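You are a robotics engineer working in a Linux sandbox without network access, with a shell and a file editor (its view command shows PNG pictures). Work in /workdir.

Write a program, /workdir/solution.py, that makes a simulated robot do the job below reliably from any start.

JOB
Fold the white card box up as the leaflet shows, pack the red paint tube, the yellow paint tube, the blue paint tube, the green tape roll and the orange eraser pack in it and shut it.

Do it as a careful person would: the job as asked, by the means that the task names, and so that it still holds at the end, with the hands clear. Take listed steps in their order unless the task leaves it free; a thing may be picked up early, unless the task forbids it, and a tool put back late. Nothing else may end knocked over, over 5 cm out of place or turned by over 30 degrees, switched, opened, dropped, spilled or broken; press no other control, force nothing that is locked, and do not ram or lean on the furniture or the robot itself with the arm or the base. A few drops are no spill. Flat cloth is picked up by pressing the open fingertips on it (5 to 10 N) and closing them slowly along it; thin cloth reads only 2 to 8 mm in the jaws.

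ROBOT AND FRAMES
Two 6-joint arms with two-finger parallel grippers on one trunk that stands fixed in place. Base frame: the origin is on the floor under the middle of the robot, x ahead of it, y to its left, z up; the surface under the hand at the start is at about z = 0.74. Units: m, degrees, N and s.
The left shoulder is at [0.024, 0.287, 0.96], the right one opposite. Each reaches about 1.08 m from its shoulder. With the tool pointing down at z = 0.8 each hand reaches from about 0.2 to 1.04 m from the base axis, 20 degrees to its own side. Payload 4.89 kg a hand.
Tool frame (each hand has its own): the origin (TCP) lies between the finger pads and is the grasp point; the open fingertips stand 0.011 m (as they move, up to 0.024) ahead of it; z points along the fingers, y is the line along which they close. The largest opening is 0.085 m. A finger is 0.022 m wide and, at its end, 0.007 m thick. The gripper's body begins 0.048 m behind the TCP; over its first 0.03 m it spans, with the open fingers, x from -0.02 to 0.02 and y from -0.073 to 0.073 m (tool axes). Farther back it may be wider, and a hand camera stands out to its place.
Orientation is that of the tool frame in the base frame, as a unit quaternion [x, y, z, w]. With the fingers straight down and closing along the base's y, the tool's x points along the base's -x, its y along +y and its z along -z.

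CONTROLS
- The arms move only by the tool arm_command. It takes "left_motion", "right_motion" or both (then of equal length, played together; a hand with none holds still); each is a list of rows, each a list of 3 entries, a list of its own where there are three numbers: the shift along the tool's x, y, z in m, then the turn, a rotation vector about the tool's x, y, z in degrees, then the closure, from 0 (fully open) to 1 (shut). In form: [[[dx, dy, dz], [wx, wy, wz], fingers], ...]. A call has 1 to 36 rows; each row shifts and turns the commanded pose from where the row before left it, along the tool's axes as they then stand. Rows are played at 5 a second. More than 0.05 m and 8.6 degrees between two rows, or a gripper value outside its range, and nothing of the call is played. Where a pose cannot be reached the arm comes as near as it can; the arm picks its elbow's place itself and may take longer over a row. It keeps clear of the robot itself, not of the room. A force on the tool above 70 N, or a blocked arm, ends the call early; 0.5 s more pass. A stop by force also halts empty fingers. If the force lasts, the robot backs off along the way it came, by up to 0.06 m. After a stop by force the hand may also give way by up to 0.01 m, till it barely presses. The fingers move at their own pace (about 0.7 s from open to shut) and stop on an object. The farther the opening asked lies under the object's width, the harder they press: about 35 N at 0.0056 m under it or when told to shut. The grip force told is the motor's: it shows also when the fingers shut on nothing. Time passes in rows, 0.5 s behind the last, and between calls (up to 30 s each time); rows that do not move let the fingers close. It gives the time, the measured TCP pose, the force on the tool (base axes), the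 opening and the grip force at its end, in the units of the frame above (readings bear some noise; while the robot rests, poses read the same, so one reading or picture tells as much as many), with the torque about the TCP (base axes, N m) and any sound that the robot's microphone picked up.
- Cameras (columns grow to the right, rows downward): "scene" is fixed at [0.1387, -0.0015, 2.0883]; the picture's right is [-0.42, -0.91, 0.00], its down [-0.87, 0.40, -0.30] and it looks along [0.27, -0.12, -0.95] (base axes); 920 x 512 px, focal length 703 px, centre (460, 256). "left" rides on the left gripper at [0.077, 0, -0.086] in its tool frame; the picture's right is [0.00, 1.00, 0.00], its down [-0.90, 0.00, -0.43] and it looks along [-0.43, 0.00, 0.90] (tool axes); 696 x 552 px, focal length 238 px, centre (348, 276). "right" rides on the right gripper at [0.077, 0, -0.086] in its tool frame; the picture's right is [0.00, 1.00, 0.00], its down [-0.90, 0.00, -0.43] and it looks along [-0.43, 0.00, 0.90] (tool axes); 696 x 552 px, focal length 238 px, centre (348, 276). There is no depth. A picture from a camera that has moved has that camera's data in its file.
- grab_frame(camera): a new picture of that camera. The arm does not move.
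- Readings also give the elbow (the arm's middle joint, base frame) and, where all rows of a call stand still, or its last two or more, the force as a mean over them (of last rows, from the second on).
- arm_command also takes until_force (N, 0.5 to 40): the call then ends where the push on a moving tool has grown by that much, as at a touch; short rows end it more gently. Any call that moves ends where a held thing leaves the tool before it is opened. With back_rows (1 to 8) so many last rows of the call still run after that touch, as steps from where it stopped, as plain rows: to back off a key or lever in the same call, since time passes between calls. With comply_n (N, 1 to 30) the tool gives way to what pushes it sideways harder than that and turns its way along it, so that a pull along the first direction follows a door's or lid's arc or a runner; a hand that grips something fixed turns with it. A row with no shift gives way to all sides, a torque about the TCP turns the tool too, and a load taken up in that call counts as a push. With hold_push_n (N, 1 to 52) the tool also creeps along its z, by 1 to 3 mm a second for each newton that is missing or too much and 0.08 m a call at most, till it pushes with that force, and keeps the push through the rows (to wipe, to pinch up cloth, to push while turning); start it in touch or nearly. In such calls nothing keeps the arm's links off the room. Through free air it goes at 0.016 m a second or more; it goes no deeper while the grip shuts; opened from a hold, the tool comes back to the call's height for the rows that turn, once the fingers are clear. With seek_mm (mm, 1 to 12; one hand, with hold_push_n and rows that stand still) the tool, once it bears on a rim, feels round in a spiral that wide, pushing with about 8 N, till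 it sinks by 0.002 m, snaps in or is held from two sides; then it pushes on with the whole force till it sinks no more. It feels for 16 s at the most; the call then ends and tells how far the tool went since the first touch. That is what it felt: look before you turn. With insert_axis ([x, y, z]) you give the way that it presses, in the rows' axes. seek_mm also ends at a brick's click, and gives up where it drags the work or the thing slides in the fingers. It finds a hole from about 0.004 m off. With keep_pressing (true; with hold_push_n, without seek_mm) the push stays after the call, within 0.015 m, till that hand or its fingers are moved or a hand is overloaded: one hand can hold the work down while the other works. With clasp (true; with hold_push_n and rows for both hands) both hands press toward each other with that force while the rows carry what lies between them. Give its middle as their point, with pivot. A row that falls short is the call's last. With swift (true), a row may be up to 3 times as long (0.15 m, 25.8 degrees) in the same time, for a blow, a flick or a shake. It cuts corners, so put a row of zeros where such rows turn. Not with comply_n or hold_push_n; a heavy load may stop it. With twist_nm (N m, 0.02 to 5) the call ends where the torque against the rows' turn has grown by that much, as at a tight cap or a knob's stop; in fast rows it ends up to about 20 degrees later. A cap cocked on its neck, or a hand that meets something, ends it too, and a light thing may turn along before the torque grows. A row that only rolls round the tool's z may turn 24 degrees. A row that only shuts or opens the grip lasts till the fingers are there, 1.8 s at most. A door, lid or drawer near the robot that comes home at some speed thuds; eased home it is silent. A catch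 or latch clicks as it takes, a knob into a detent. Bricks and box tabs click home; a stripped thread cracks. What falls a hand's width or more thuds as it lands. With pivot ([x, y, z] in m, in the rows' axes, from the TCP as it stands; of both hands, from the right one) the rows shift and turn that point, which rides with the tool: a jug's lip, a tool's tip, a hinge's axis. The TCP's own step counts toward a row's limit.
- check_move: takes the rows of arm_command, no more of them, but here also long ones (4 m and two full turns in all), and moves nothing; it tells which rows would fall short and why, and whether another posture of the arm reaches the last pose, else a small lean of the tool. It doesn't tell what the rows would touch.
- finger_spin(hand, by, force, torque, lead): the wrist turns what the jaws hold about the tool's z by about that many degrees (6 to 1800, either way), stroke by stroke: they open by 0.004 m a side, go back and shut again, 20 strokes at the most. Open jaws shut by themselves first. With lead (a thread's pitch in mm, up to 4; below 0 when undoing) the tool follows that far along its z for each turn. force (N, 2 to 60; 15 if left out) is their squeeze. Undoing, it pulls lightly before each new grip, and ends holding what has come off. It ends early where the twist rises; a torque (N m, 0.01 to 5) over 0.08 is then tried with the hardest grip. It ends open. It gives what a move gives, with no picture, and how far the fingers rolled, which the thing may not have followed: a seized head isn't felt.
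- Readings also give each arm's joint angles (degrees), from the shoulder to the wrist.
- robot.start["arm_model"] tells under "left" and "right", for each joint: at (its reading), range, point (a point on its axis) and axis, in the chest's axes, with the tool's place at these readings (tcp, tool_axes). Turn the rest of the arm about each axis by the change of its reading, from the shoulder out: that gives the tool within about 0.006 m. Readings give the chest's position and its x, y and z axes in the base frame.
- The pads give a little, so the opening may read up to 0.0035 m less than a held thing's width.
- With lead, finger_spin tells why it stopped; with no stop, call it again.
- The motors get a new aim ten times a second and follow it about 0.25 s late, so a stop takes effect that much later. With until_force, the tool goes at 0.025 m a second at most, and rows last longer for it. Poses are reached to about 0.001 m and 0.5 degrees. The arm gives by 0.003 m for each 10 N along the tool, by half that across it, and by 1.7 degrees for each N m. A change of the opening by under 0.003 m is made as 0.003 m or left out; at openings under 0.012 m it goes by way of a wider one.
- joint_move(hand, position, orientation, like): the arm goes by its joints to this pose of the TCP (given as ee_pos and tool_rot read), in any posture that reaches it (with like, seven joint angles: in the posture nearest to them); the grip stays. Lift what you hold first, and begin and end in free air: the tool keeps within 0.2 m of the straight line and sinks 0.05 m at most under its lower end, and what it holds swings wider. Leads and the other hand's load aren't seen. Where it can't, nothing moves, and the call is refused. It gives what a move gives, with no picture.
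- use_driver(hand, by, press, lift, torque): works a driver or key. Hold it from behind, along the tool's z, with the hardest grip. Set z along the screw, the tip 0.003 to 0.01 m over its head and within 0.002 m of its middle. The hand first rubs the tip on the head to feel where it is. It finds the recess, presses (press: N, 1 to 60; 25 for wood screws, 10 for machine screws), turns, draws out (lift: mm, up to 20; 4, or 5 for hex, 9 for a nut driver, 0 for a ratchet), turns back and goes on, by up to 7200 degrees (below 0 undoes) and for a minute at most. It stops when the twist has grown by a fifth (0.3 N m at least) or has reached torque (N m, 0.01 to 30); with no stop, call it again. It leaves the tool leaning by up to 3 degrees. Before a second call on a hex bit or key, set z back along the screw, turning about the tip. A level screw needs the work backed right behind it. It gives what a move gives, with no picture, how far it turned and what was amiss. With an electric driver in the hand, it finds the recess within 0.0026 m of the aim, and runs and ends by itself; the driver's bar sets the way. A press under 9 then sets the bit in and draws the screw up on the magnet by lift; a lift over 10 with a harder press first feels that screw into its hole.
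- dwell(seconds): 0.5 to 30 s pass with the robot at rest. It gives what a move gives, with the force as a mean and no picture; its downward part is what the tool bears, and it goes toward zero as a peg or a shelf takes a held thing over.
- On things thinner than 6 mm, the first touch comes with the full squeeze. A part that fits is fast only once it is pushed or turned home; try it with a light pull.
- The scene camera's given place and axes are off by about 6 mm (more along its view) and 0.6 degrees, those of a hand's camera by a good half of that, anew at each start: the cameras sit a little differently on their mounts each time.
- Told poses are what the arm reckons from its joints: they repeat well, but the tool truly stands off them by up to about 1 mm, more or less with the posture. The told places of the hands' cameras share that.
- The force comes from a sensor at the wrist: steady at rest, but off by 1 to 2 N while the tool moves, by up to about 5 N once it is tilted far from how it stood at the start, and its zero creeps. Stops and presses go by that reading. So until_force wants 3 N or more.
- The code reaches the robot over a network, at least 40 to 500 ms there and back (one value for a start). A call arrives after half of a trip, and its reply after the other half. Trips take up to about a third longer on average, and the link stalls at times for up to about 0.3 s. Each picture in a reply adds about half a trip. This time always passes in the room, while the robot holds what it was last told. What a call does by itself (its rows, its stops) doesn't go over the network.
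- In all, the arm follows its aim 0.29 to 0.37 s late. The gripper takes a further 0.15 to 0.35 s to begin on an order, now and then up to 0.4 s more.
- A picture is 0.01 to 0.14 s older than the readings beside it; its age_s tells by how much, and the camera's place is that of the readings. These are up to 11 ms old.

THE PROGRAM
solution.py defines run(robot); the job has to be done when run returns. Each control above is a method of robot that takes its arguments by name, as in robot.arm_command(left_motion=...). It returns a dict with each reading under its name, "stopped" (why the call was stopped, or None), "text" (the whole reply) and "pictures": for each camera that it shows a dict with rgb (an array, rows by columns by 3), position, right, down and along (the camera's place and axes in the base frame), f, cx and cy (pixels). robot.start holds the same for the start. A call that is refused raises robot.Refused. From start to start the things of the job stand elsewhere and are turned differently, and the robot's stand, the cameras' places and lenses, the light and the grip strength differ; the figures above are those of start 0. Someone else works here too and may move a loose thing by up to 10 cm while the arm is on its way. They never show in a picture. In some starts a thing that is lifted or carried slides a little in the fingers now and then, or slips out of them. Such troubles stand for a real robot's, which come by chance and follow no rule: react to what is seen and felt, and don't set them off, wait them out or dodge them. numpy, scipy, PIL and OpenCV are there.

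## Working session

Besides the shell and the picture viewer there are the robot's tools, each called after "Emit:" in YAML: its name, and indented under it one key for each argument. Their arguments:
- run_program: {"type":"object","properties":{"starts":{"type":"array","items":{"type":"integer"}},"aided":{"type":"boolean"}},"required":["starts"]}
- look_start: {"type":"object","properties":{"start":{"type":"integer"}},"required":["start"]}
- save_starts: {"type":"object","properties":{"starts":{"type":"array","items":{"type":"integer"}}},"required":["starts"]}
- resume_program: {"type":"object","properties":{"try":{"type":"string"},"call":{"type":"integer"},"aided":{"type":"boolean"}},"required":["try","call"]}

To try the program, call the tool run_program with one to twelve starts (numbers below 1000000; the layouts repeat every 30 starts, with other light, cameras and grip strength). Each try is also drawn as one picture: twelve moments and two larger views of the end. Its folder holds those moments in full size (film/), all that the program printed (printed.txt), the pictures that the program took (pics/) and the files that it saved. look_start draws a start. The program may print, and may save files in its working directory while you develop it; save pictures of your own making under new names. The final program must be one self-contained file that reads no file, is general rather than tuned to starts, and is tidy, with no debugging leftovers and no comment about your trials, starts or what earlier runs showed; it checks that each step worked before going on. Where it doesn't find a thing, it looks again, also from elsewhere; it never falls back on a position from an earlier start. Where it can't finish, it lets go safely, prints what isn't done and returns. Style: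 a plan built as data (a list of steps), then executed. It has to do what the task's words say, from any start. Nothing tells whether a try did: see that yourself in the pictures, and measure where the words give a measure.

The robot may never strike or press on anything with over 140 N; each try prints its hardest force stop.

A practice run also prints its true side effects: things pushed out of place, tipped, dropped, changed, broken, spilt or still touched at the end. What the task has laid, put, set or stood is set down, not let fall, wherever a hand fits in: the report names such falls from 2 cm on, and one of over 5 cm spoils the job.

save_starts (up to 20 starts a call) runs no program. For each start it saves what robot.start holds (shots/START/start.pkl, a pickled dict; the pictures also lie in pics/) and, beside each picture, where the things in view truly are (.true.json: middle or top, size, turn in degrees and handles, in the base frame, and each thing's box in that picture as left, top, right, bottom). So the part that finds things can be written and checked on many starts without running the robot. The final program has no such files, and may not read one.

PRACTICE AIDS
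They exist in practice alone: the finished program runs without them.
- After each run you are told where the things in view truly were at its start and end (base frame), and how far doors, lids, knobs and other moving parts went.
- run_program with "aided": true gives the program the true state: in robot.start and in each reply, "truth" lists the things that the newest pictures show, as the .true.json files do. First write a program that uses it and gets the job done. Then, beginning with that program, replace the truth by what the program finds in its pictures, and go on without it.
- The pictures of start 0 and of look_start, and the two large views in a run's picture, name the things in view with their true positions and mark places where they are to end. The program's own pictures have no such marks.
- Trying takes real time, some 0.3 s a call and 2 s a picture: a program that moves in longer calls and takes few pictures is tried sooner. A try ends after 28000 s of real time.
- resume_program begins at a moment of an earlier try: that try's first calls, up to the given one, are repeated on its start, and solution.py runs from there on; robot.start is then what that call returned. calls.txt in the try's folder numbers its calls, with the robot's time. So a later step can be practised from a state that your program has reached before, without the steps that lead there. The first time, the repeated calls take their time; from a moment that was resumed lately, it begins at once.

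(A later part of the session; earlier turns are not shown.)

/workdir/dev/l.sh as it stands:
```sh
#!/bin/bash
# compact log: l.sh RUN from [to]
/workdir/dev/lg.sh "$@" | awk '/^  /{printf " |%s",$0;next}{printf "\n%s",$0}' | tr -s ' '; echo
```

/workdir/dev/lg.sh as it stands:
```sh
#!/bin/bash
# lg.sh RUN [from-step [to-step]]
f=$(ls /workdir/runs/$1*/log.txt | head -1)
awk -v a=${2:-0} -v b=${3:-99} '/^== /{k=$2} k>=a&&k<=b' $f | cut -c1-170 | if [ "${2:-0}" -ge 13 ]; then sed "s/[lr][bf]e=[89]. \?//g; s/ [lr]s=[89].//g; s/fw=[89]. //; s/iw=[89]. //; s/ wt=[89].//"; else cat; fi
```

Emit:
run_program:
  starts: [36,38,45,47,48,53]
  aided: true

```text
start 36: the program ran to its end; ended at 692 s after 356 calls; force stops 0; side effects: kit red broken; picture: runs/072_start36/film.png
truly, at the start (base frame, m): white card box middle [0.495, 0.14, 0.741], turned -104.0 degrees; red paint tube middle [0.381, 0.356, 0.75], turned -67.0 degrees; white card box inside top [0.497, 0.14, 0.743], turned -104.0 degrees; yellow paint tube middle [0.682, 0.32, 0.75], turned -71.0 degrees; blue paint tube middle [0.601, 0.427, 0.75], turned 3.0 degrees; green tape roll middle [0.359, -0.057, 0.749], turned 152.0 degrees; orange eraser pack middle [0.449, -0.129, 0.749], turned -76.0 degrees; brass post bar middle [0.592, 0.512, 0.778], turned -90.0 degrees; white card box right back ear middle [0.556, 0.003, 0.741], turned to 0.0 degrees (shut 90.0, open 0.0); white card box right lid wing middle [0.646, -0.008, 0.741], turned to 0.0 degrees (shut 90.0, open 0.0); leather washer middle [0.535, 0.512, 0.758], turned 90.0 degrees; white card box right side middle [0.467, 0.025, 0.741], turned to 0.0 degrees (shut 90.0, open 0.0); leather washer middle [0.485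, 0.512, 0.758], turned 90.0 degrees; white card box lid middle [0.669, 0.099, 0.741], turned to -0.0 degrees (shut 90.0, open 0.0); white card box back wall middle [0.584, 0.119, 0.741], turned to -0.0 degrees (shut 90.0, open 0.0); fittings board middle [0.495, 0.512, 0.749], turned -90.0 degrees
truly, at the end (base frame, m): white card box middle [0.451, 0.061, 0.741], turned -90.0 degrees; red paint tube middle [0.382, 0.356, 0.75], turned -67.0 degrees; white card box inside top [0.453, 0.061, 0.743], turned -90.0 degrees; yellow paint tube middle [0.682, 0.32, 0.75], turned -71.0 degrees; blue paint tube middle [0.601, 0.427, 0.75], turned 3.0 degrees; green tape roll middle [0.365, -0.184, 0.749], turned 152.0 degrees; orange eraser pack middle [0.458, -0.184, 0.749], turned 104.0 degrees; brass thumb nut middle [0.385, 0.512, 0.754], turned 90.0 degrees; brass thumb nut middle [0.435, 0.512, 0.754], turned 90.0 degrees; leather washer middle [0.485, 0.512, 0.758], turned 90.0 degrees; white card box left side middle [0.451, 0.158, 0.764], turned to 89.3 degrees (shut 90.0, open 0.0); fittings board middle [0.495, 0.512, 0.749], turned -90.0 degrees; white card box left lid wing middle [0.569, 0.152, 0.84], turned to 95.1 degrees (shut 90.0, open 0.0); leather washer middle [0.535, 0.512, 0.758], turned 90.0 degrees; white card box left back ear middle [0.515, 0.133, 0.764], turned to 93.7 degrees (shut 90.0, open 0.0); brass post bar middle [0.592, 0.512, 0.778], turned -90.0 degrees
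truly, parts that move: white card box right back ear turns from 90 (shut) to 0 (open) degrees: 0 at the start, -53.4 to 157.9 on the way, 91.8 at the end; white card box right lid wing turns from 90 (shut) to 0 (open) degrees: 0 at the start, 0 to 164.2 on the way, 96.8 at the end; white card box right side turns from 90 (shut) to 0 (open) degrees: 0 at the start, 0 to 153 on the way, 90.2 at the end; white card box lid turns from 90 (shut) to 0 (open) degrees: -0 at the start, -0 to 36.3 on the way, 17.9 at the end; white card box back wall turns from 90 (shut) to 0 (open) degrees: -0 at the start, -0 to 90.4 on the way, 44 at the end; white card box left side turns from 90 (shut) to 0 (open) degrees: 0 at the start, 0 to 151.6 on the way, 89.3 at the end; white card box left back ear turns from 90 (shut) to 0 (open) degrees: 0 at the start, -48.5 to 160.8 on the way, 93.7 at the end; white card box left front ear turns from 90 (shut) to 0 (open) degrees: -0 at the start, -48.5 to 153.8 on the way, 89.6 at the end
pack the red paint tube: the red paint tube is not between the fingers
pack the red paint tube: the red paint tube is not between the fingers
pack the red paint tube: the red paint tube is not between the fingers
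pack the red paint tube: the red paint tube is not between the fingers
Not done: pack the red paint tube; pack the yellow paint tube; pack the blue paint tube; pack the green tape roll; pack the orange eraser pack; check that all five things are in the box; shut the lid; take the hands away

start 38: the program ran to its end; ended at 879 s after 453 calls; force stops 0; side effects: none; picture: runs/072_start38/film.png
truly, at the start (base frame, m): white card box middle [0.532, -0.016, 0.741], turned -93.0 degrees; red paint tube middle [0.536, 0.268, 0.75], turned 150.0 degrees; white card box inside top [0.533, -0.016, 0.743], turned -93.0 degrees; yellow paint tube middle [0.399, 0.303, 0.75], turned -117.0 degrees; blue paint tube middle [0.766, 0.25, 0.75], turned 175.0 degrees; green tape roll middle [0.626, -0.249, 0.749], turned -163.0 degrees; orange eraser pack middle [0.704, -0.205, 0.749], turned 163.0 degrees; white card box right lid wing middle [0.707, -0.134, 0.741], turned to 0.0 degrees (shut 90.0, open 0.0); brass post bar middle [0.642, 0.412, 0.778], turned -90.0 degrees; white card box right back ear middle [0.617, -0.14, 0.741], turned to 0.0 degrees (shut 90.0, open 0.0); leather washer middle [0.585, 0.412, 0.758], turned 90.0 degrees; leather washer middle [0.535, 0.412, 0.758], turned 90.0 degrees; white card box right side middle [0.526, -0.135, 0.741], turned to 0.0 degrees (shut 90.0, open 0.0); fittings board middle [0.545, 0.412, 0.749], turned -90.0 degrees; pink journal section middle [0.687, 0.555, 0.756], turned -90.0 degrees; white card box lid middle [0.71, -0.025, 0.741], turned to -0.0 degrees (shut 90.0, open 0.0)
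truly, at the end (base frame, m): white card box middle [0.452, -0.018, 0.741], turned -90.0 degrees; red paint tube middle [0.454, 0.048, 0.753], turned 180.0 degrees; white card box inside top [0.454, -0.018, 0.743], turned -90.0 degrees; yellow paint tube middle [0.456, 0.011, 0.753], turned -179.0 degrees; blue paint tube middle [0.455, -0.079, 0.753], turned -178.0 degrees; green tape roll middle [0.491, -0.035, 0.752], turned -76.0 degrees; orange eraser pack middle [0.431, -0.036, 0.752], turned -90.0 degrees; orange journal section middle [0.423, 0.555, 0.756], turned -90.0 degrees; brass thumb nut middle [0.435, 0.412, 0.754], turned 90.0 degrees; purple journal section middle [0.511, 0.555, 0.756], turned -90.0 degrees; brass thumb nut middle [0.485, 0.412, 0.754], turned 90.0 degrees; leather washer middle [0.535, 0.412, 0.758], turned 90.0 degrees; drying rest middle [0.555, 0.555, 0.747], turned -90.0 degrees; fittings board middle [0.545, 0.412, 0.749], turned -90.0 degrees; leather washer middle [0.585, 0.412, 0.758], turned 90.0 degrees; red journal section middle [0.599, 0.555, 0.756], turned -90.0 degrees
truly, parts that move: white card box right lid wing turns from 90 (shut) to 0 (open) degrees: 0 at the start, 0 to 162.5 on the way, 95.6 at the end; white card box right back ear turns from 90 (shut) to 0 (open) degrees: 0 at the start, -48.5 to 159.9 on the way, 89.8 at the end; white card box right side turns from 90 (shut) to 0 (open) degrees: 0 at the start, 0 to 151.6 on the way, 90.8 at the end; white card box lid turns from 90 (shut) to 0 (open) degrees: -0 at the start, -0 to 94.4 on the way, 94.4 at the end; white card box right front ear turns from 90 (shut) to 0 (open) degrees: -0 at the start, -48.5 to 153.7 on the way, 89.6 at the end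; white card box front wall turns from 90 (shut) to 0 (open) degrees: -0 at the start, -0 to 92 on the way, 89.4 at the end; white card box back wall turns from 90 (shut) to 0 (open) degrees: -0 at the start, -0 to 90.7 on the way, 87.4 at the end; white card box wall top turns from 90 (shut) to 0 (open) degrees: -0 at the start, -0 to 98 on the way, 93.6 at the end
pack the yellow paint tube: the yellow paint tube slipped out

start 45: the program ran to its end; ended at 958 s after 453 calls; force stops 0; side effects: none; picture: runs/072_start45/film.png
truly, at the start (base frame, m): white card box middle [0.583, 0.029, 0.741], turned -71.0 degrees; red paint tube middle [0.431, 0.293, 0.75], turned -31.0 degrees; white card box inside top [0.585, 0.029, 0.743], turned -71.0 degrees; yellow paint tube middle [0.427, 0.189, 0.75], turned -32.0 degrees; blue paint tube middle [0.581, 0.257, 0.75], turned 133.0 degrees; green tape roll middle [0.645, -0.157, 0.749], turned -60.0 degrees; orange eraser pack middle [0.471, -0.204, 0.749], turned 151.0 degrees; leather washer middle [0.585, 0.412, 0.758], turned 90.0 degrees; brass post bar middle [0.642, 0.412, 0.778], turned -90.0 degrees; leather washer middle [0.535, 0.412, 0.758], turned 90.0 degrees; fittings board middle [0.545, 0.412, 0.749], turned -90.0 degrees; brass thumb nut middle [0.485, 0.412, 0.754], turned 90.0 degrees; white card box right side middle [0.621, -0.084, 0.741], turned to 0.0 degrees (shut 90.0, open 0.0); brass thumb nut middle [0.435, 0.412, 0.754], turned 90.0 degrees; white card box right back ear middle [0.707, -0.055, 0.741], turned to 0.0 degrees (shut 90.0, open 0.0); white card box right front ear middle [0.531, -0.114, 0.741], turned to -0.0 degrees (shut 90.0, open 0.0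)
truly, at the end (base frame, m): white card box middle [0.454, -0.017, 0.741], turned -89.0 degrees; red paint tube middle [0.451, 0.05, 0.753], turned 0.0 degrees; white card box inside top [0.456, -0.017, 0.743], turned -89.0 degrees; yellow paint tube middle [0.453, 0.011, 0.753], turned 1.0 degrees; blue paint tube middle [0.459, -0.078, 0.753], turned 180.0 degrees; green tape roll middle [0.492, -0.033, 0.752], turned 15.0 degrees; orange eraser pack middle [0.432, -0.037, 0.752], turned -89.0 degrees; orange journal section middle [0.423, 0.555, 0.756], turned -90.0 degrees; brass thumb nut middle [0.435, 0.412, 0.754], turned 90.0 degrees; purple journal section middle [0.511, 0.555, 0.756], turned -90.0 degrees; brass thumb nut middle [0.485, 0.412, 0.754], turned 90.0 degrees; leather washer middle [0.535, 0.412, 0.758], turned 90.0 degrees; drying rest middle [0.555, 0.555, 0.747], turned -90.0 degrees; fittings board middle [0.545, 0.412, 0.749], turned -90.0 degrees; leather washer middle [0.585, 0.412, 0.758], turned 90.0 degrees; red journal section middle [0.599, 0.555, 0.756], turned -90.0 degrees
truly, parts that move: white card box right side turns from 90 (shut) to 0 (open) degrees: 0 at the start, 0 to 150 on the way, 90.1 at the end; white card box right back ear turns from 90 (shut) to 0 (open) degrees: 0 at the start, -42.2 to 161.2 on the way, 89.4 at the end; white card box right front ear turns from 90 (shut) to 0 (open) degrees: -0 at the start, -42.3 to 153.7 on the way, 89.6 at the end; white card box left back ear turns from 90 (shut) to 0 (open) degrees: 0 at the start, -49 to 161.2 on the way, 89.4 at the end; white card box left side turns from 90 (shut) to 0 (open) degrees: 0 at the start, 0 to 151.8 on the way, 90.4 at the end; white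 card box front wall turns from 90 (shut) to 0 (open) degrees: -0 at the start, -0 to 92.2 on the way, 89.4 at the end; white card box wall top turns from 90 (shut) to 0 (open) degrees: -0 at the start, -0 to 98 on the way, 91.7 at the end; white card box back wall turns from 90 (shut) to 0 (open) degrees: -0 at the start, -0 to 90.7 on the way, 87.3 at the end
clear the way for folding: the green tape roll slipped out

start 47: the program ran to its end; ended at 985 s after 530 calls; force stops 0; side effects: none; picture: runs/072_start47/film.png
truly, at the start (base frame, m): white card box middle [0.543, -0.002, 0.741], turned -119.0 degrees; red paint tube middle [0.499, 0.32, 0.75], turned -172.0 degrees; white card box inside top [0.545, -0.002, 0.743], turned -119.0 degrees; yellow paint tube middle [0.692, 0.276, 0.75], turned -41.0 degrees; blue paint tube middle [0.384, 0.198, 0.75], turned -176.0 degrees; green tape roll middle [0.358, -0.198, 0.749], turned 57.0 degrees; orange eraser pack middle [0.508, -0.241, 0.749], turned -175.0 degrees; white card box right back ear middle [0.564, -0.15, 0.741], turned to 0.0 degrees (shut 90.0, open 0.0); white card box right lid wing middle [0.647, -0.185, 0.741], turned to 0.0 degrees (shut 90.0, open 0.0); white card box right side middle [0.485, -0.105, 0.741], turned to 0.0 degrees (shut 90.0, open 0.0); white card box back wall middle [0.623, -0.047, 0.741], turned to -0.0 degrees (shut 90.0, open 0.0); white card box lid middle [0.698, -0.089, 0.741], turned to -0.0 degrees (shut 90.0, open 0.0); brass post bar middle [0.592, 0.412, 0.778], turned -90.0 degrees; white card box lid flap middle [0.77, -0.129, 0.741], turned to 0.0 degrees (shut 90.0, open 0.0); white card box right front ear middle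 [0.403, -0.059, 0.741], turned to -0.0 degrees (shut 90.0, open 0.0); leather washer middle [0.535, 0.412, 0.758], turned 90.0 degrees
truly, at the end (base frame, m): white card box middle [0.44, -0.014, 0.741], turned -89.0 degrees; red paint tube middle [0.442, 0.052, 0.753], turned -179.0 degrees; white card box inside top [0.441, -0.013, 0.743], turned -89.0 degrees; orange journal section middle [0.373, 0.555, 0.756], turned -90.0 degrees; purple journal section middle [0.461, 0.555, 0.756], turned -90.0 degrees; brass thumb nut middle [0.385, 0.412, 0.754], turned 90.0 degrees; brass thumb nut middle [0.435, 0.412, 0.754], turned 90.0 degrees; leather washer middle [0.485, 0.412, 0.758], turned 90.0 degrees; drying rest middle [0.505, 0.555, 0.747], turned -90.0 degrees; fittings board middle [0.495, 0.412, 0.749], turned -90.0 degrees; leather washer middle [0.535, 0.412, 0.758], turned 90.0 degrees; red journal section middle [0.549, 0.555, 0.756], turned -90.0 degrees; brass post bar middle [0.592, 0.412, 0.778], turned -90.0 degrees; pink journal section middle [0.637, 0.555, 0.756], turned -90.0 degrees; black back cover middle [0.38, 0.78, 0.756], turned -90.0 degrees; binding block middle [0.515, 0.78, 0.755], turned -90.0 degrees
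truly, parts that move: white card box right back ear turns from 90 (shut) to 0 (open) degrees: 0 at the start, -43.7 to 158.5 on the way, 89.5 at the end; white card box right lid wing turns from 90 (shut) to 0 (open) degrees: 0 at the start, 0 to 165.9 on the way, 97.9 at the end; white card box right side turns from 90 (shut) to 0 (open) degrees: 0 at the start, 0 to 150.4 on the way, 90.1 at the end; white card box back wall turns from 90 (shut) to 0 (open) degrees: -0 at the start, -0 to 90.7 on the way, 87.3 at the end; white card box lid turns from 90 (shut) to 0 (open) degrees: -0 at the start, -0 to 94.1 on the way, 94.1 at the end; white card box lid flap turns from 90 (shut) to 0 (open) degrees: 0 at the start, -2.6 to 102.8 on the way, 85.5 at the end; white card box right front ear turns from 90 (shut) to 0 (open) degrees: -0 at the start, -43.7 to 150.1 on the way, 89.6 at the end; white card box left front ear turns from 90 (shut) to 0 (open) degrees: -0 at the start, -44.6 to 154.3 on the way, 89.6 at the end
pack the red paint tube: the red paint tube is not between the fingers
pack the yellow paint tube: the yellow paint tube slipped out
pack the yellow paint tube: the yellow paint tube slipped out
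The yellow paint tube shows neither in the box nor on the table.

start 48: the program ran to its end; ended at 833 s after 404 calls; force stops 0; side effects: none; picture: runs/072_start48/film.png
truly, at the start (base frame, m): white card box middle [0.659, -0.042, 0.741], turned -113.0 degrees; red paint tube middle [0.527, 0.179, 0.75], turned 23.0 degrees; white card box inside top [0.66, -0.043, 0.743], turned -113.0 degrees; yellow paint tube middle [0.683, 0.21, 0.75], turned 74.0 degrees; blue paint tube middle [0.773, 0.2, 0.75], turned 169.0 degrees; green tape roll middle [0.564, -0.215, 0.749], turned -93.0 degrees; orange eraser pack middle [0.751, -0.286, 0.749], turned -172.0 degrees; leather washer middle [0.635, 0.362, 0.758], turned 90.0 degrees; leather washer middle [0.685, 0.362, 0.758], turned 90.0 degrees; brass post bar middle [0.742, 0.362, 0.778], turned -90.0 degrees; fittings board middle [0.645, 0.362, 0.749], turned -90.0 degrees; brass thumb nut middle [0.585, 0.362, 0.754], turned 90.0 degrees; brass thumb nut middle [0.535, 0.362, 0.754], turned 90.0 degrees; red journal section middle [0.699, 0.505, 0.756], turned -90.0 degrees; purple journal section middle [0.611, 0.505, 0.756], turned -90.0 degrees; drying rest middle [0.655, 0.505, 0.747], turned -90.0 degrees
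truly, at the end (base frame, m): white card box middle [0.539, -0.066, 0.741], turned -90.0 degrees; red paint tube middle [0.538, 0.001, 0.753], turned -1.0 degrees; white card box inside top [0.541, -0.066, 0.743], turned -90.0 degrees; yellow paint tube middle [0.538, -0.037, 0.753], turned 1.0 degrees; blue paint tube middle [0.544, -0.126, 0.753], turned -179.0 degrees; green tape roll middle [0.581, -0.083, 0.752], turned -3.0 degrees; orange eraser pack middle [0.519, -0.086, 0.752], turned -90.0 degrees; orange journal section middle [0.523, 0.505, 0.756], turned -90.0 degrees; brass thumb nut middle [0.535, 0.362, 0.754], turned 90.0 degrees; purple journal section middle [0.611, 0.505, 0.756], turned -90.0 degrees; brass thumb nut middle [0.585, 0.362, 0.754], turned 90.0 degrees; drying rest middle [0.655, 0.505, 0.747], turned -90.0 degrees; leather washer middle [0.635, 0.362, 0.758], turned 90.0 degrees; fittings board middle [0.645, 0.362, 0.749], turned -90.0 degrees; red journal section middle [0.699, 0.505, 0.756], turned -90.0 degrees; leather washer middle [0.685, 0.362, 0.758], turned 90.0 degrees
truly, parts that move: white card box right side turns from 90 (shut) to 0 (open) degrees: 0 at the start, 0 to 150.5 on the way, 89.5 at the end; white card box right front ear turns from 90 (shut) to 0 (open) degrees: -0 at the start, -44.2 to 151.5 on the way, 89.6 at the end; white card box right back ear turns from 90 (shut) to 0 (open) degrees: 0 at the start, -44.1 to 156.5 on the way, 89.4 at the end; white card box front wall turns from 90 (shut) to 0 (open) degrees: -0 at the start, -0 to 92 on the way, 89.4 at the end; white card box back wall turns from 90 (shut) to 0 (open) degrees: -0 at the start, -0 to 90.6 on the way, 87.3 at the end; white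 card box wall top turns from 90 (shut) to 0 (open) degrees: -0 at the start, -0 to 98.2 on the way, 92.4 at the end; white card box left side turns from 90 (shut) to 0 (open) degrees: 0 at the start, 0 to 148.6 on the way, 89.5 at the end; white card box inner wall turns from 90 (shut) to 0 (open) degrees: 0 at the start, -0.7 to 101.3 on the way, 86.7 at the end

start 53: the program ran to its end; ended at 849 s after 421 calls; force stops 0; side effects: none; picture: runs/072_start53/film.png
truly, at the start (base frame, m): white card box middle [0.499, -0.091, 0.741], turned -89.0 degrees; red paint tube middle [0.409, 0.097, 0.75], turned -19.0 degrees; white card box inside top [0.501, -0.091, 0.743], turned -89.0 degrees; yellow paint tube middle [0.438, 0.274, 0.75], turned 150.0 degrees; blue paint tube middle [0.666, 0.164, 0.75], turned 28.0 degrees; green tape roll middle [0.464, -0.291, 0.749], turned 118.0 degrees; orange eraser pack middle [0.602, -0.299, 0.749], turned 147.0 degrees; brass post bar middle [0.592, 0.362, 0.778], turned -90.0 degrees; white card box right back ear middle [0.592, -0.209, 0.741], turned to 0.0 degrees (shut 90.0, open 0.0); white card box right lid wing middle [0.682, -0.198, 0.741], turned to 0.0 degrees (shut 90.0, open 0.0); leather washer middle [0.535, 0.362, 0.758], turned 90.0 degrees; white card box right side middle [0.501, -0.21, 0.741], turned to 0.0 degrees (shut 90.0, open 0.0); white card box left lid wing middle [0.679, 0.02, 0.741], turned to 0.0 degrees (shut 90.0, open 0.0); white card box left back ear middle [0.589, 0.029, 0.741], turned to 0.0 degrees (shut 90.0, open 0.0); leather washer middle [0.485, 0.362, 0.758], turned 90.0 degrees; fittings board middle [0.495, 0.362, 0.749], turned -90.0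 degrees
truly, at the end (base frame, m): white card box middle [0.44, -0.066, 0.741], turned -89.0 degrees; red paint tube middle [0.438, -0.001, 0.753], turned 1.0 degrees; white card box inside top [0.441, -0.066, 0.743], turned -89.0 degrees; yellow paint tube middle [0.443, -0.038, 0.753], turned -178.0 degrees; blue paint tube middle [0.439, -0.127, 0.753], turned -1.0 degrees; green tape roll middle [0.478, -0.08, 0.752], turned -149.0 degrees; orange eraser pack middle [0.417, -0.083, 0.752], turned -88.0 degrees; orange journal section middle [0.373, 0.505, 0.756], turned -90.0 degrees; purple journal section middle [0.461, 0.505, 0.756], turned -90.0 degrees; drying rest middle [0.505, 0.505, 0.747], turned -90.0 degrees; brass thumb nut middle [0.385, 0.362, 0.754], turned 90.0 degrees; brass thumb nut middle [0.435, 0.362, 0.754], turned 90.0 degrees; red journal section middle [0.549, 0.505, 0.756], turned -90.0 degrees; leather washer middle [0.485, 0.362, 0.758], turned 90.0 degrees; fittings board middle [0.495, 0.362, 0.749], turned -90.0 degrees; leather washer middle [0.535, 0.362, 0.758], turned 90.0 degrees
truly, parts that move: white card box right back ear turns from 90 (shut) to 0 (open) degrees: 0 at the start, -41.2 to 158.5 on the way, 90.5 at the end; white card box right lid wing turns from 90 (shut) to 0 (open) degrees: 0 at the start, 0 to 164.2 on the way, 96.8 at the end; white card box right side turns from 90 (shut) to 0 (open) degrees: 0 at the start, 0 to 149.7 on the way, 90 at the end; white card box left lid wing turns from 90 (shut) to 0 (open) degrees: 0 at the start, 0 to 161 on the way, 94.5 at the end; white card box left back ear turns from 90 (shut) to 0 (open) degrees: 0 at the start, -51.3 to 161.6 on the way, 91 at the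 end; white card box back wall turns from 90 (shut) to 0 (open) degrees: -0 at the start, -0.2 to 90.7 on the way, 87.4 at the end; white card box front wall turns from 90 (shut) to 0 (open) degrees: -0 at the start, -0 to 91.9 on the way, 89.3 at the end; white card box wall top turns from 90 (shut) to 0 (open) degrees: -0 at the start, -0 to 98.1 on the way, 86.9 at the end
```

```bash
cd /workdir; dev/l.sh 072_start36 18 | cut -c1-190 | head -50; echo; dev/l.sh 072_start47 18 23 | cut -c1-190 | head -120
```

```text
== 18 pack the red paint tube @call 282 t=581 | red 120 (382.3 354.7 292.0) 0.39 true (-1.7 -0.7 1.0) z0 tilt0 | red 58 (382.3 353.7 292.0) 0.47 true (-2.6 -0.3 1.0) z0 tilt0
[292] !! stopped in row 6 (left hand): the held thing left the tool; the commanded pose is now the measured one 
[292] restore right
[294] gripped l tip(-291.0 -66.4 1.5) e(0.0 0.0 0.3) F(-0.3 0.3 0.6) w21.6 0.0 | red (382.3 353.7 292.0) 0.47 true (-2.3 0.6 1.0) z0 tilt0
[294] FAILED the red paint tube is not between the fingers
[299] sight 3.4 n66/80 eig13 bare0.00 bloat-0.09 rms0.63 | true (1.0 -1.4 -0.0) bw=44 llw=95 l=18 lf=58 rlw=97 | red (383.3 353.7 296.0) 0.38 true (-2.7 -0.1 -3.0) z0 tilt0 | red 120 (383.3 
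[314] gripped l tip(-291.3 -70.2 1.9) e(0.0 0.0 0.0) F(0.6 0.3 0.4) w21.6 0.0 | red (381.3 353.7 294.0) 0.26 true (-1.8 1.6 -1.0) z0 tilt0
[314] FAILED the red paint tube is not between the fingers
[319] sight 0.3 n69/80 eig13 bare0.00 bloat-0.03 rms0.42 | true (0.8 -1.5 -0.0) bw=44 llw=95 l=18 lf=58 rlw=97 | red (382.3 354.7 296.0) 0.36 true (-1.8 -0.6 -3.0) z0 tilt0 | red 120 (383.3 
[334] gripped l tip(-293.4 -69.1 2.3) e(0.1 -0.1 0.0) F(0.1 0.8 0.7) w21.3 0.1 | red (383.3 354.7 292.0) 0.26 true (-1.3 0.2 0.0) z0 tilt0
[334] FAILED the red paint tube is not between the fingers
[339] sight 0.2 n67/80 eig13 bare0.00 bloat0.02 rms0.44 | true (0.7 -1.6 -0.1) bw=44 llw=95 l=18 lf=58 rlw=97 | red (383.3 353.7 294.0) 0.36 true (-2.2 0.7 -2.0) z0 tilt0 | red 120 (384.3 35
[354] gripped l tip(-291.8 -69.2 1.7) e(0.0 0.0 0.0) F(0.9 0.6 0.2) w21.3 0.2 | red (382.3 353.7 294.0) 0.27 true (-2.2 0.7 -2.0) z0 tilt0
[354] FAILED the red paint tube is not between the fingers


== 18 pack the red paint tube @call 262 t=548 | red 120 (496.5 320.4 188.0) 0.52 true (-2.4 0.7 0.0) z0 tilt0 | red 58 (495.5 320.4 188.0) 0.53 true (-3.4 0.9 0.0) z0 tilt0
[272] gripped l tip(-334.1 65.1 2.3) e(0.0 0.0 0.0) F(0.1 -0.2 0.0) w21.6 0.0 | red (495.5 320.4 188.0) 0.53 true (94.8 -11.9 -1.0) z0 tilt0
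[272] FAILED the red paint tube is not between the fingers
[277] sight 7.7 n70/80 eig14 bare0.00 bloat0.87 rms0.43 | true (1.0 -1.3 0.5) bw=47 llw=95 l=14 lf=57 rlw=98 | red (399.5 320.4 186.0) 0.48 true (-0.4 1.4 1.0) z0 tilt0 | red 120 (397.5 319.
[292] gripped l tip(-335.1 -42.2 2.0) e(0.1 -0.0 0.0) F(0.1 -0.2 0.2) w24.8 6.9 | red (396.5 319.4 186.0) 0.49 true (-3.6 -0.3 2.0) z0 tilt0
[293] lifted l tip(-335.0 -42.6 38.1) e(-0.0 -0.4 0.1) F(-0.1 -0.4 -0.9) w24.8 None | red (396.5 319.4 186.0) 0.49 true (-3.6 -0.3 2.0) z36 tilt0
[294] carried l tip(-179.2 40.0 35.6) e(0.7 0.1 -0.6) F(0.1 -0.1 -0.5) w24.8 None | red (480.7 165.3 360.5) 0.49 true (3.3 -0.4 -178.5) z33 tilt0
[296] carried l tip(-61.5 20.6 70.8) e(-0.3 -1.4 -1.4) F(0.2 -0.4 -0.7) w24.8 None | red (463.8 46.2 360.5) 0.49 true (2.2 -0.2 -178.5) z69 tilt0
[298] sight 1.2 n63/74 eig13 bare0.00 bloat-0.21 rms0.38 | true (1.9 -0.7 0.4) bw=47 llw=95 l=14
[299] carried l tip(-61.0 0.6 72.8) e(0.0 0.6 0.6) F(0.0 0.2 -0.1) w24.8 None | red (441.1 46.9 360.6) 0.49 true (3.9 0.1 -178.6) z71 tilt0
[300] !! stopped in row 12 (left hand): the force on the tool changed by as much as was asked; the commanded pose now lies on the row's line, as far along as t 
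[300] down l tip(-60.8 -0.9 4.9) e(0.0 0.0 0.0) F(0.0 0.0 -0.1) w24.8 stopped in row 12 (left hand): the force on the tool changed by as much as was asked; the commanded | red (441.1 46.9 36
== 19 pack the yellow paint tube @call 304 t=615
[308] sight 2.2 n71/80 eig15 bare0.00 bloat0.76 rms0.38 | true (0.9 -1.3 0.5) bw=47 llw=95 l=14 lf=57 rlw=98 | yel (692.5 274.4 322.0) 0.31 true (-1.4 1.0 -3.0) z0 tilt0 | yel 120 (693.5 275
[323] gripped l tip(-285.0 253.6 2.6) e(-0.0 -0.1 0.0) F(0.3 0.2 0.1) w24.8 7.0 | yel (693.5 275.4 318.0) 0.67 true (-0.8 0.1 1.0) z0 tilt0
[324] !! stopped in row 3 (left hand): the held thing left the tool; the commanded pose is now the measured one 
[324] lifted l tip(-285.1 253.1 38.3) e(0.0 0.0 0.0) F(0.1 -0.2 -0.1) w21.6 stopped in row 3 (left hand): the held thing left the tool; the commanded pose is now the meas | yel (693.5 275.4 
[324] FAILED the yellow paint tube slipped out
[329] sight 0.4 n69/80 eig14 bare0.00 bloat0.89 rms0.36 | true (0.6 -1.3 0.6) bw=47 llw=95 l=14 lf=57 rlw=98 | yel (679.5 300.4 330.0) 0.38 true (-0.7 0.3 -1.0) z0 tilt0 | yel 120 (680.5 301
[344] gripped l tip(-311.4 240.9 2.1) e(-0.0 -0.1 0.1) F(0.4 -0.1 0.1) w24.8 7.6 | yel (680.5 301.4 328.0) 0.66 true (-1.6 -0.3 0.0) z0 tilt0
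[345] !! stopped in row 3 (left hand): the held thing left the tool; the commanded pose is now the measured one 
[345] lifted l tip(-311.2 240.7 37.4) e(0.0 0.0 0.0) F(0.1 0.1 -0.2) w21.2 stopped in row 3 (left hand): the held thing left the tool; the commanded pose is now the measu | yel (680.5 301.4 
[345] FAILED the yellow paint tube slipped out
[350] sight 0.1 n69/80 eig14 bare0.00 bloat0.77 rms0.46 | true (0.6 -1.4 0.6) bw=47 llw=95 l=14 lf=57 rlw=98 | yel (674.5 305.4 330.0) 0.35 true (-0.7 0.3 -1.0) z0 tilt0 | yel 120 (675.5 306
[365] gripped l tip(-316.7 235.9 1.9) e(-0.1 0.0 -0.1) F(-0.3 0.0 0.1) w24.8 7.3 | yel (675.5 306.4 330.0) 0.68 true (-1.6 -0.2 -2.0) z0 tilt0
[366] lifted l tip(-316.7 236.1 38.3) e(-0.1 0.2 0.3) F(0.3 0.1 -1.0) w24.8 None | yel (675.5 306.4 330.0) 0.68 true (-1.6 -0.2 -2.0) z36 tilt0
[367] carried l tip(-179.1 39.7 35.5) e(0.9 -0.4 -0.7) F(0.1 0.8 -0.3) w24.8 None | yel (481.1 167.9 360.4) 0.68 true (-2.1 -0.9 -1.4) z33 tilt0
[369] carried l tip(-27.9 22.7 72.5) e(0.3 0.8 0.3) F(0.2 -0.8 -0.3) w24.8 None | yel (464.2 15.8 360.4) 0.68 true (-1.2 -0.8 -1.4) z70 tilt1
[371] sight 1.2 n65/80 eig14 bare0.00 bloat-0.07 rms0.35 | true (1.3 -0.7 0.5) bw=47 llw=95 l=14
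[372] carried l tip(-28.5 0.3 71.7) e(-0.6 0.2 -0.5) F(-0.1 0.1 -0.6) w24.8 None | yel (441.4 16.3 360.5) 0.68 true (-1.4 0.7 -1.5) z70 tilt0
[373] !! stopped in row 12 (left hand): the force on the tool changed by as much as was asked; the commanded pose now lies on the row's line, as far along as t 
[373] restore right
[374] down l tip(-27.4 -0.3 9.2) e(0.1 -0.0 0.1) F(0.8 -0.2 -0.6) w24.8 None | yel (441.4 16.3 360.5) 0.68 true (-2.4 -0.3 -1.5) z7 tilt1 | yel put (440.4 15.3 0.0) 0.22 true (-2.4 0.7 -1.0)
== 20 pack the blue paint tube @call 378 t=730
[382] sight 1.6 n70/80 eig14 bare0.00 bloat1.00 rms0.39 | true (0.6 -1.9 0.6) bw=47 llw=95 l=14 lf=57 rlw=98 | blu (383.5 201.4 182.0) 0.26 true (-0.4 3.4 2.0) z0 tilt0 | blu 120 (381.5 199.
[397] gripped l tip(-212.0 -60.6 1.8) e(-0.0 -0.2 0.1) F(0.8 -0.1 0.0) w24.8 6.0 | blu (380.5 199.4 182.0) 0.44 true (-3.5 0.5 3.0) z0 tilt0
[398] lifted l tip(-211.9 -60.4 38.0) e(0.1 -0.1 0.3) F(0.0 0.3 -0.8) w24.8 None | blu (380.5 199.4 182.0) 0.44 true (-3.5 0.5 3.0) z36 tilt0
[399] carried l tip(-180.0 40.6 35.7) e(-0.1 0.8 -0.5) F(0.2 -0.0 -0.9) w24.8 None | blu (481.5 167.9 360.4) 0.44 true (3.5 0.1 -176.4) z34 tilt1
[401] carried l tip(61.4 21.1 71.1) e(0.5 -0.8 -1.1) F(0.4 0.2 -0.5) w24.8 None | blu (465.3 -73.2 360.4) 0.44 true (1.7 -0.8 -177.4) z69 tilt0
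[403] sight 0.7 n68/74 eig13 bare0.00 bloat0.63 rms0.32 | true (0.1 -1.7 0.5) bw=47 l=14 rlw=98
[404] carried l tip(60.8 0.4 72.5) e(-0.2 0.3 0.3) F(0.1 0.4 -0.5) w24.8 None | blu (443.2 -73.9 360.5) 0.44 true (2.8 -0.2 -176.5) z71 tilt0
[405] down l tip(60.8 -0.3 5.2) e(-0.2 -0.2 -0.0) F(-0.1 0.0 0.0) w24.8 None | blu (443.2 -73.9 360.5) 0.44 true (2.8 -0.2 -176.5) z4 tilt0 | blu put (445.2 -72.9 182.0) 0.27 true (-0.8 1.2 
== 21 pack the green tape roll @call 409 t=777
[413] sight 0.6 n67/80 eig14 bare0.00 bloat0.78 rms0.37 | true (1.6 -1.5 0.5) bw=46 llw=95 l=14 lf=57 rlw=98 | gre (362.5 -259.6 0.0) 0.86 true (0.5 0.6 0.0) z0 tilt0 | gre 120 (361.5 -258.6
[428] gripped r tip(245.3 -83.2 -0.0) e(0.0 0.0 0.1) F(-0.2 0.7 0.6) w47.6 19.1 | gre (360.5 -258.6 0.0) 0.97 true (2.5 0.6 0.0) z0 tilt0
[429] lifted r tip(245.4 -82.9 36.6) e(0.1 0.3 0.7) F(0.1 0.2 0.1) w47.6 None | gre (360.5 -258.6 0.0) 0.97 true (2.5 0.6 0.0) z37 tilt0
[430] carried r tip(180.1 39.5 36.6) e(0.1 -0.4 -0.1) F(0.4 0.5 0.4) w47.6 None | gre (484.0 -192.0 270.5) 0.97 true (-2.0 0.0 0.0) z36 tilt0
[432] carried r tip(16.9 21.6 72.3) e(0.4 -0.5 -0.4) F(0.0 0.4 0.2) w47.6 None | gre (464.6 -28.7 270.5) 0.97 true (-1.7 -0.6 0.0) z72 tilt0
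[434] sight 2.2 n64/61 eig7 bare0.00 bloat0.42 rms0.22 | true (0.3 -1.4 0.0) bw=46 l=14 rlw=98
[435] carried r tip(16.8 33.4 73.3) e(0.3 0.5 0.6) F(0.3 0.6 -0.3) w47.6 None | gre (475.7 -29.7 271.0) 0.97 true (-1.7 0.3 0.0) z73 tilt0
[436] down r tip(16.5 32.6 5.7) e(0.0 -0.5 -0.0) F(0.3 0.5 0.2) w47.6 None | gre (475.7 -29.7 271.0) 0.97 true (-1.7 0.3 0.0) z5 tilt0 | gre put (474.7 -27.7 0.0) 0.97 true (1.3 -0.3 0.0) z3
== 22 pack the orange eraser pack @call 440 t=825
[444] sight 2.3 n73/80 eig15 bare0.00 bloat0.82 rms0.40 | true (1.7 -1.5 0.5) bw=46 llw=95 l=14 lf=57 rlw=98 | ora (507.5 -240.6 6.0) 0.66 true (0.5 -0.4 -1.0) z0 tilt0 | ora 120 (507.5 -240
[459] gripped r tip(227.8 63.3 1.6) e(0.0 0.0 0.1) F(0.2 0.3 0.9) w35.7 13.7 | ora (507.5 -239.6 4.0) 0.87 true (0.6 0.6 0.0) z0 tilt0
[460] lifted r tip(227.9 63.9 37.5) e(0.1 0.6 0.0) F(0.2 0.1 -0.4) w35.7 None | ora (507.5 -239.6 4.0) 0.87 true (1.6 0.5 0.0) z36 tilt0
[461] carried r tip(179.6 40.3 36.0) e(-0.3 0.2 -0.5) F(0.4 0.5 0.4) w35.7 None | ora (484.0 -191.9 270.5) 0.87 true (-0.9 1.0 -0.5) z34 tilt0
[463] carried r tip(16.7 21.0 71.8) e(0.1 -1.0 -0.7) F(0.6 -0.5 0.2) w35.7 None | ora (464.6 -28.6 270.5) 0.87 true (-0.6 -0.6 0.5) z70 tilt0
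[465] sight 2.4 n60/59 eig6 bare0.00 bloat0.44 rms0.21 | true (0.3 -1.2 -0.0) bw=46 l=14 rlw=98
[466] carried r tip(16.5 -25.0 72.2) e(-0.0 0.0 -0.3) F(0.3 0.5 -0.5) w35.7 None | ora (417.5 -30.6 271.0) 0.87 true (-0.6 0.5 -0.0) z71 tilt0
[467] !! stopped in row 12 (right hand): the force on the tool changed by as much as was asked; the commanded pose now lies on the row's line, as far along as 
[467] down r tip(16.2 -24.3 6.3) e(0.0 0.0 0.0) F(0.1 0.9 1.2) w35.7 stopped in row 12 (right hand): the force on the tool changed by as much as was asked; the commanded | ora (417.5 -30.6 2
== 23 check that all five things are in the box @call 471 t=876
[475] sight 3.5 n70/80 eig14 bare0.00 bloat0.67 rms0.35 | true (1.7 -1.7 0.8) bw=46 llw=95 l=14 lf=57 rlw=98 | red (441.7 52.8 182.0) 0.38 true (-0.3 0.8 -2.0) z3 tilt0 | yel None 0.10 true 
```

```bash
cd /workdir; sed -n '276,298p' runs/072_start36/calls.txt | tr '\n' ';'; echo; ls runs/072_start36/pics | grep png | tail -32 | tr '\n' ' '; dev/l.sh 072_start36 17 17 | cut -c1-190; cat dev/mont.py
```

```text
276 559.6 s arm_command;277 562.5 s arm_command;278 564.4 s arm_command;279 568.9 s arm_command;280 575.5 s dwell;281 579.4 s arm_command;282 581.1 s arm_command;283 585.2 s arm_command;284 586.3 s arm_command;285 587.4 s dwell;286 587.5 s grab_frame;287 588.8 s arm_command;288 589.9 s dwell;289 590.0 s grab_frame;290 591.3 s arm_command;291 595.2 s arm_command;292 598.0 s arm_command;293 598.9 s arm_command;294 600.8 s arm_command;295 601.7 s arm_command;296 603.4 s arm_command;297 605.9 s arm_command;298 607.0 s dwell;
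158_right.png 164_right.png 171_right.png 180_right.png 184_left.png 190_left.png 205_left.png 232_left.png 234_right.png 238_right.png 245_right.png 249_right.png 254_right.png 294_left.png 299_left.png 331_left.png 334_left.png 345_left.png 348_left.png 350_right.png 354_left.png 357_left.png 366_left.png 369_left.png 371_right.png 375_left.png 378_left.png 387_left.png 390_left.png 392_right.png 396_left.png 399_left.png 
== 17 fold the lid's flap @call 271 t=550
[276] hold right r tip(-10.0 -18.3 8.8) e(-0.3 0.2 11.2) F(1.9 -5.0 27.9) w0.0
[278] taken l tip(-16.4 89.6 179.1) e(0.5 -0.4 -0.1) F(0.6 -0.3 0.7) w2.7 33.2 | true (0.8 1.9 -0.0) bw=66 l=23
[280] twist l tip(-16.8 149.7 150.3) e(0.2 -0.5 0.3) F(1.4 2.0 1.6) w2.7 | true (0.8 1.9 -0.0) llw=95 l=22 lf=100
[281] released | true (0.8 1.9 -0.0) bw=44 lf=58
import sys,glob
from PIL import Image
# usage: mont.py RUNPREFIX i j k ... (indices into sorted pics; f3 = film frame 3) [s=scale]
d=glob.glob(f'/workdir/runs/{sys.argv[1]}*')[0]
P=sorted(glob.glob(d+'/pics/*.png')); F=sorted(glob.glob(d+'/film/*.png'))
sc=1.0; cols=2; fs=[]
for a in sys.argv[2:]:
    if a.startswith('s='): sc=float(a[2:])
    elif a.startswith('c='): cols=int(a[2:])
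    elif a[0]=='f': fs.append(F[int(a[1:])])
    else: fs.append(P[int(a)])
ims=[Image.open(f).convert('RGB') for f in fs]; ims=[i.resize((int(i.width*sc),int(i.height*sc)),Image.LANCZOS) for i in ims]
w=max(i.width for i in ims); h=max(i.height for i in ims); cols=min(cols,len(ims))
W=Image.new('RGB',(w*cols,h*((len(ims)+cols-1)//cols)))
for k,i in enumerate(ims): W.paste(i,((k%cols)*w,(k//cols)*h))
W.save('/workdir/pics/m.png'); print([f.split('/')[-1] for f in fs],len(P))
```

```bash
cd /workdir; python3 - <<'E'
from PIL import Image
d='runs/072_start36/pics/'
ims=[Image.open(d+n+'_left.png').convert('RGB') for n in ('294','299','331','334')]
W=Image.new('RGB',(1392,1104))
for k,i in enumerate(ims): W.paste(i,((k%2)*696,(k//2)*552))
W.save('pics/m.png')
E
ls runs/072_start36/pics | grep png | tr '\n' ' '; grep -n grab runs/072_start36/calls.txt | awk '{print $1}' | cut -d: -f1 | tr '\n' ' '
```

```text
000_left.png 000_right.png 000_scene.png 003_left.png 006_right.png 009_left.png 013_left.png 017_left.png 021_right.png 024_right.png 028_right.png 032_left.png 034_right.png 039_right.png 042_right.png 055_right.png 060_right.png 063_right.png 077_right.png 081_right.png 087_right.png 105_right.png 113_right.png 116_left.png 122_left.png 144_left.png 154_left.png 158_right.png 164_right.png 171_right.png 180_right.png 184_left.png 190_left.png 205_left.png 232_left.png 234_right.png 238_right.png 245_right.png 249_right.png 254_right.png 294_left.png 299_left.png 331_left.png 334_left.png 345_left.png 348_left.png 350_right.png 354_left.png 357_left.png 366_left.png 369_left.png 371_right.png 375_left.png 378_left.png 387_left.png 390_left.png 392_right.png 396_left.png 399_left.png 3 5 8 11 14 17 20 23 26 28 32 35 45 49 52 62 65 70 84 91 94 99 117 125 129 134 140 148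 152 157 170 195 197 200 207 210 215 251 256 286 289 299 302 304 308 311 319 322 324 328 331 339 342 344 348 351 
```

View /workdir/pics/m.png

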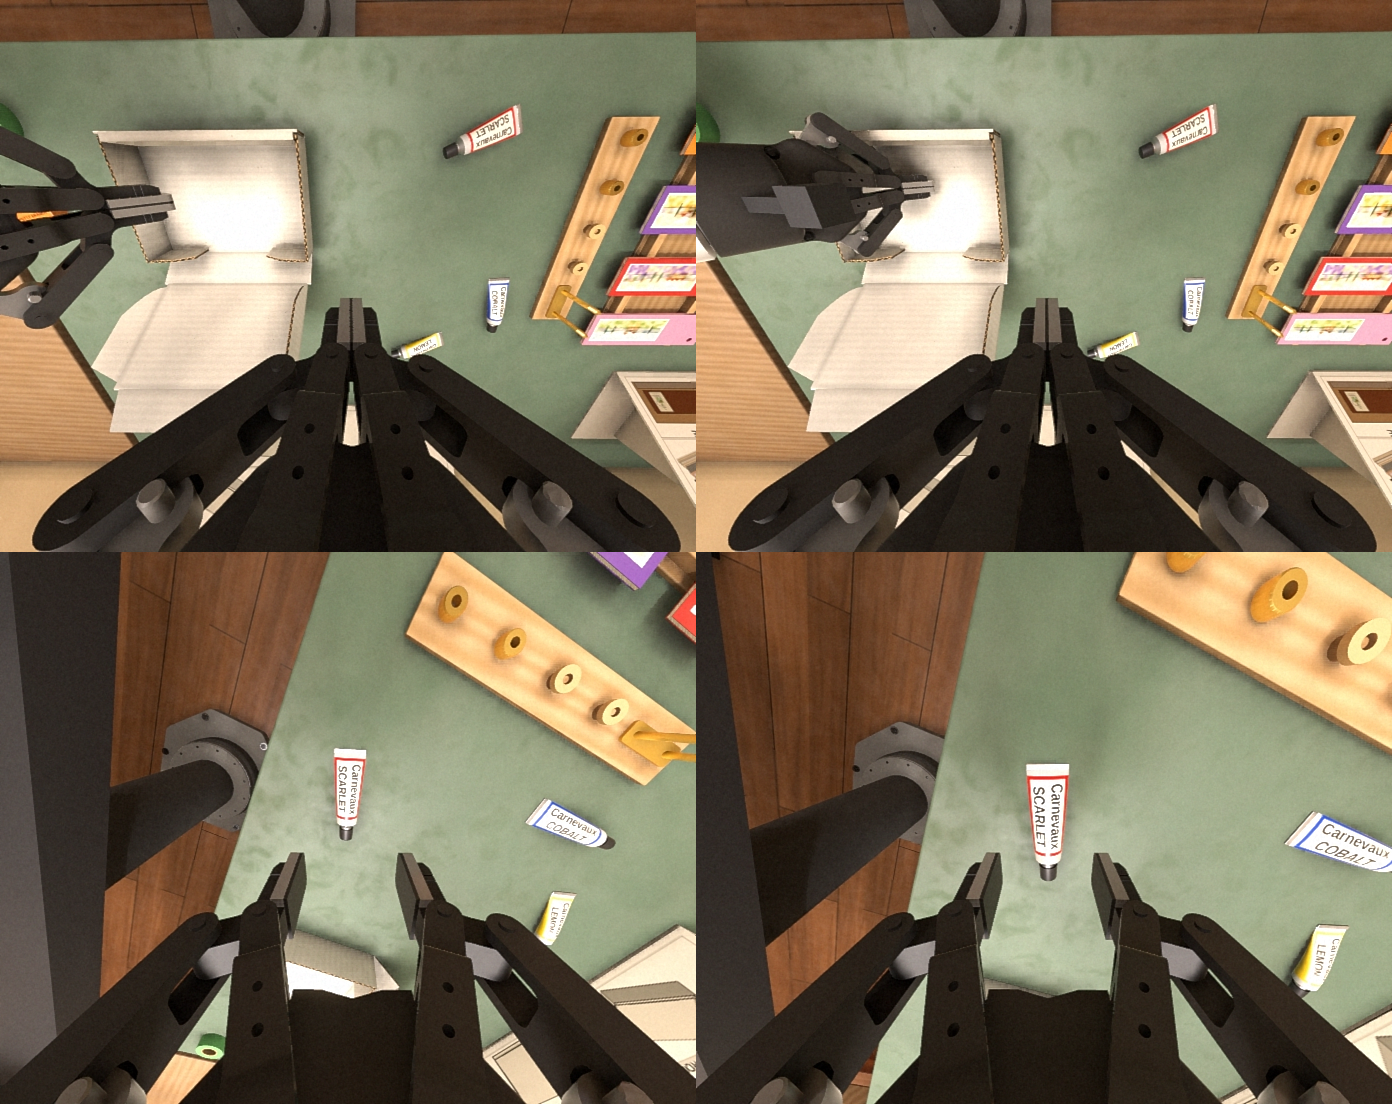

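```bash
cd /workdir; python3 - <<'E'
from PIL import Image
d='runs/072_start36/pics/'
ims=[Image.open(d+n+'_left.png').convert('RGB').crop((250,170,450,400)).resize((500,575),Image.LANCZOS) for n in ('334','357','378')]
W=Image.new('RGB',(1500,575))
for k,i in enumerate(ims): W.paste(i,(k*500,0))
W.save('pics/m.png')
E
grep -n "\[29[0-9]\]" runs/072_start36/log.txt | cut -c1-250; grep -h "left the tool" runs/06[5-9]*/log.txt runs/07*/log.txt | grep '!!' | wc -l; grep -A2 "left the tool" runs/06[5-9]*/log.txt runs/07*/log.txt | grep -i "gripped" | cut -c1-200
```

```text
222:[292] !! stopped in row 6 (left hand): the held thing left the tool; the commanded pose is now the measured one 
223:[292] restore right
224:[294] gripped l tip(-291.0 -66.4 1.5) e(0.0 0.0 0.3) F(-0.3 0.3 0.6) w21.6 0.0
226:[294] FAILED the red paint tube is not between the fingers
227:[299] sight 3.4 n66/80 eig13 bare0.00 bloat-0.09 rms0.63
45
runs/072_start36/log.txt-[294] gripped l tip(-291.0 -66.4 1.5) e(0.0 0.0 0.3) F(-0.3 0.3 0.6) w21.6 0.0
```

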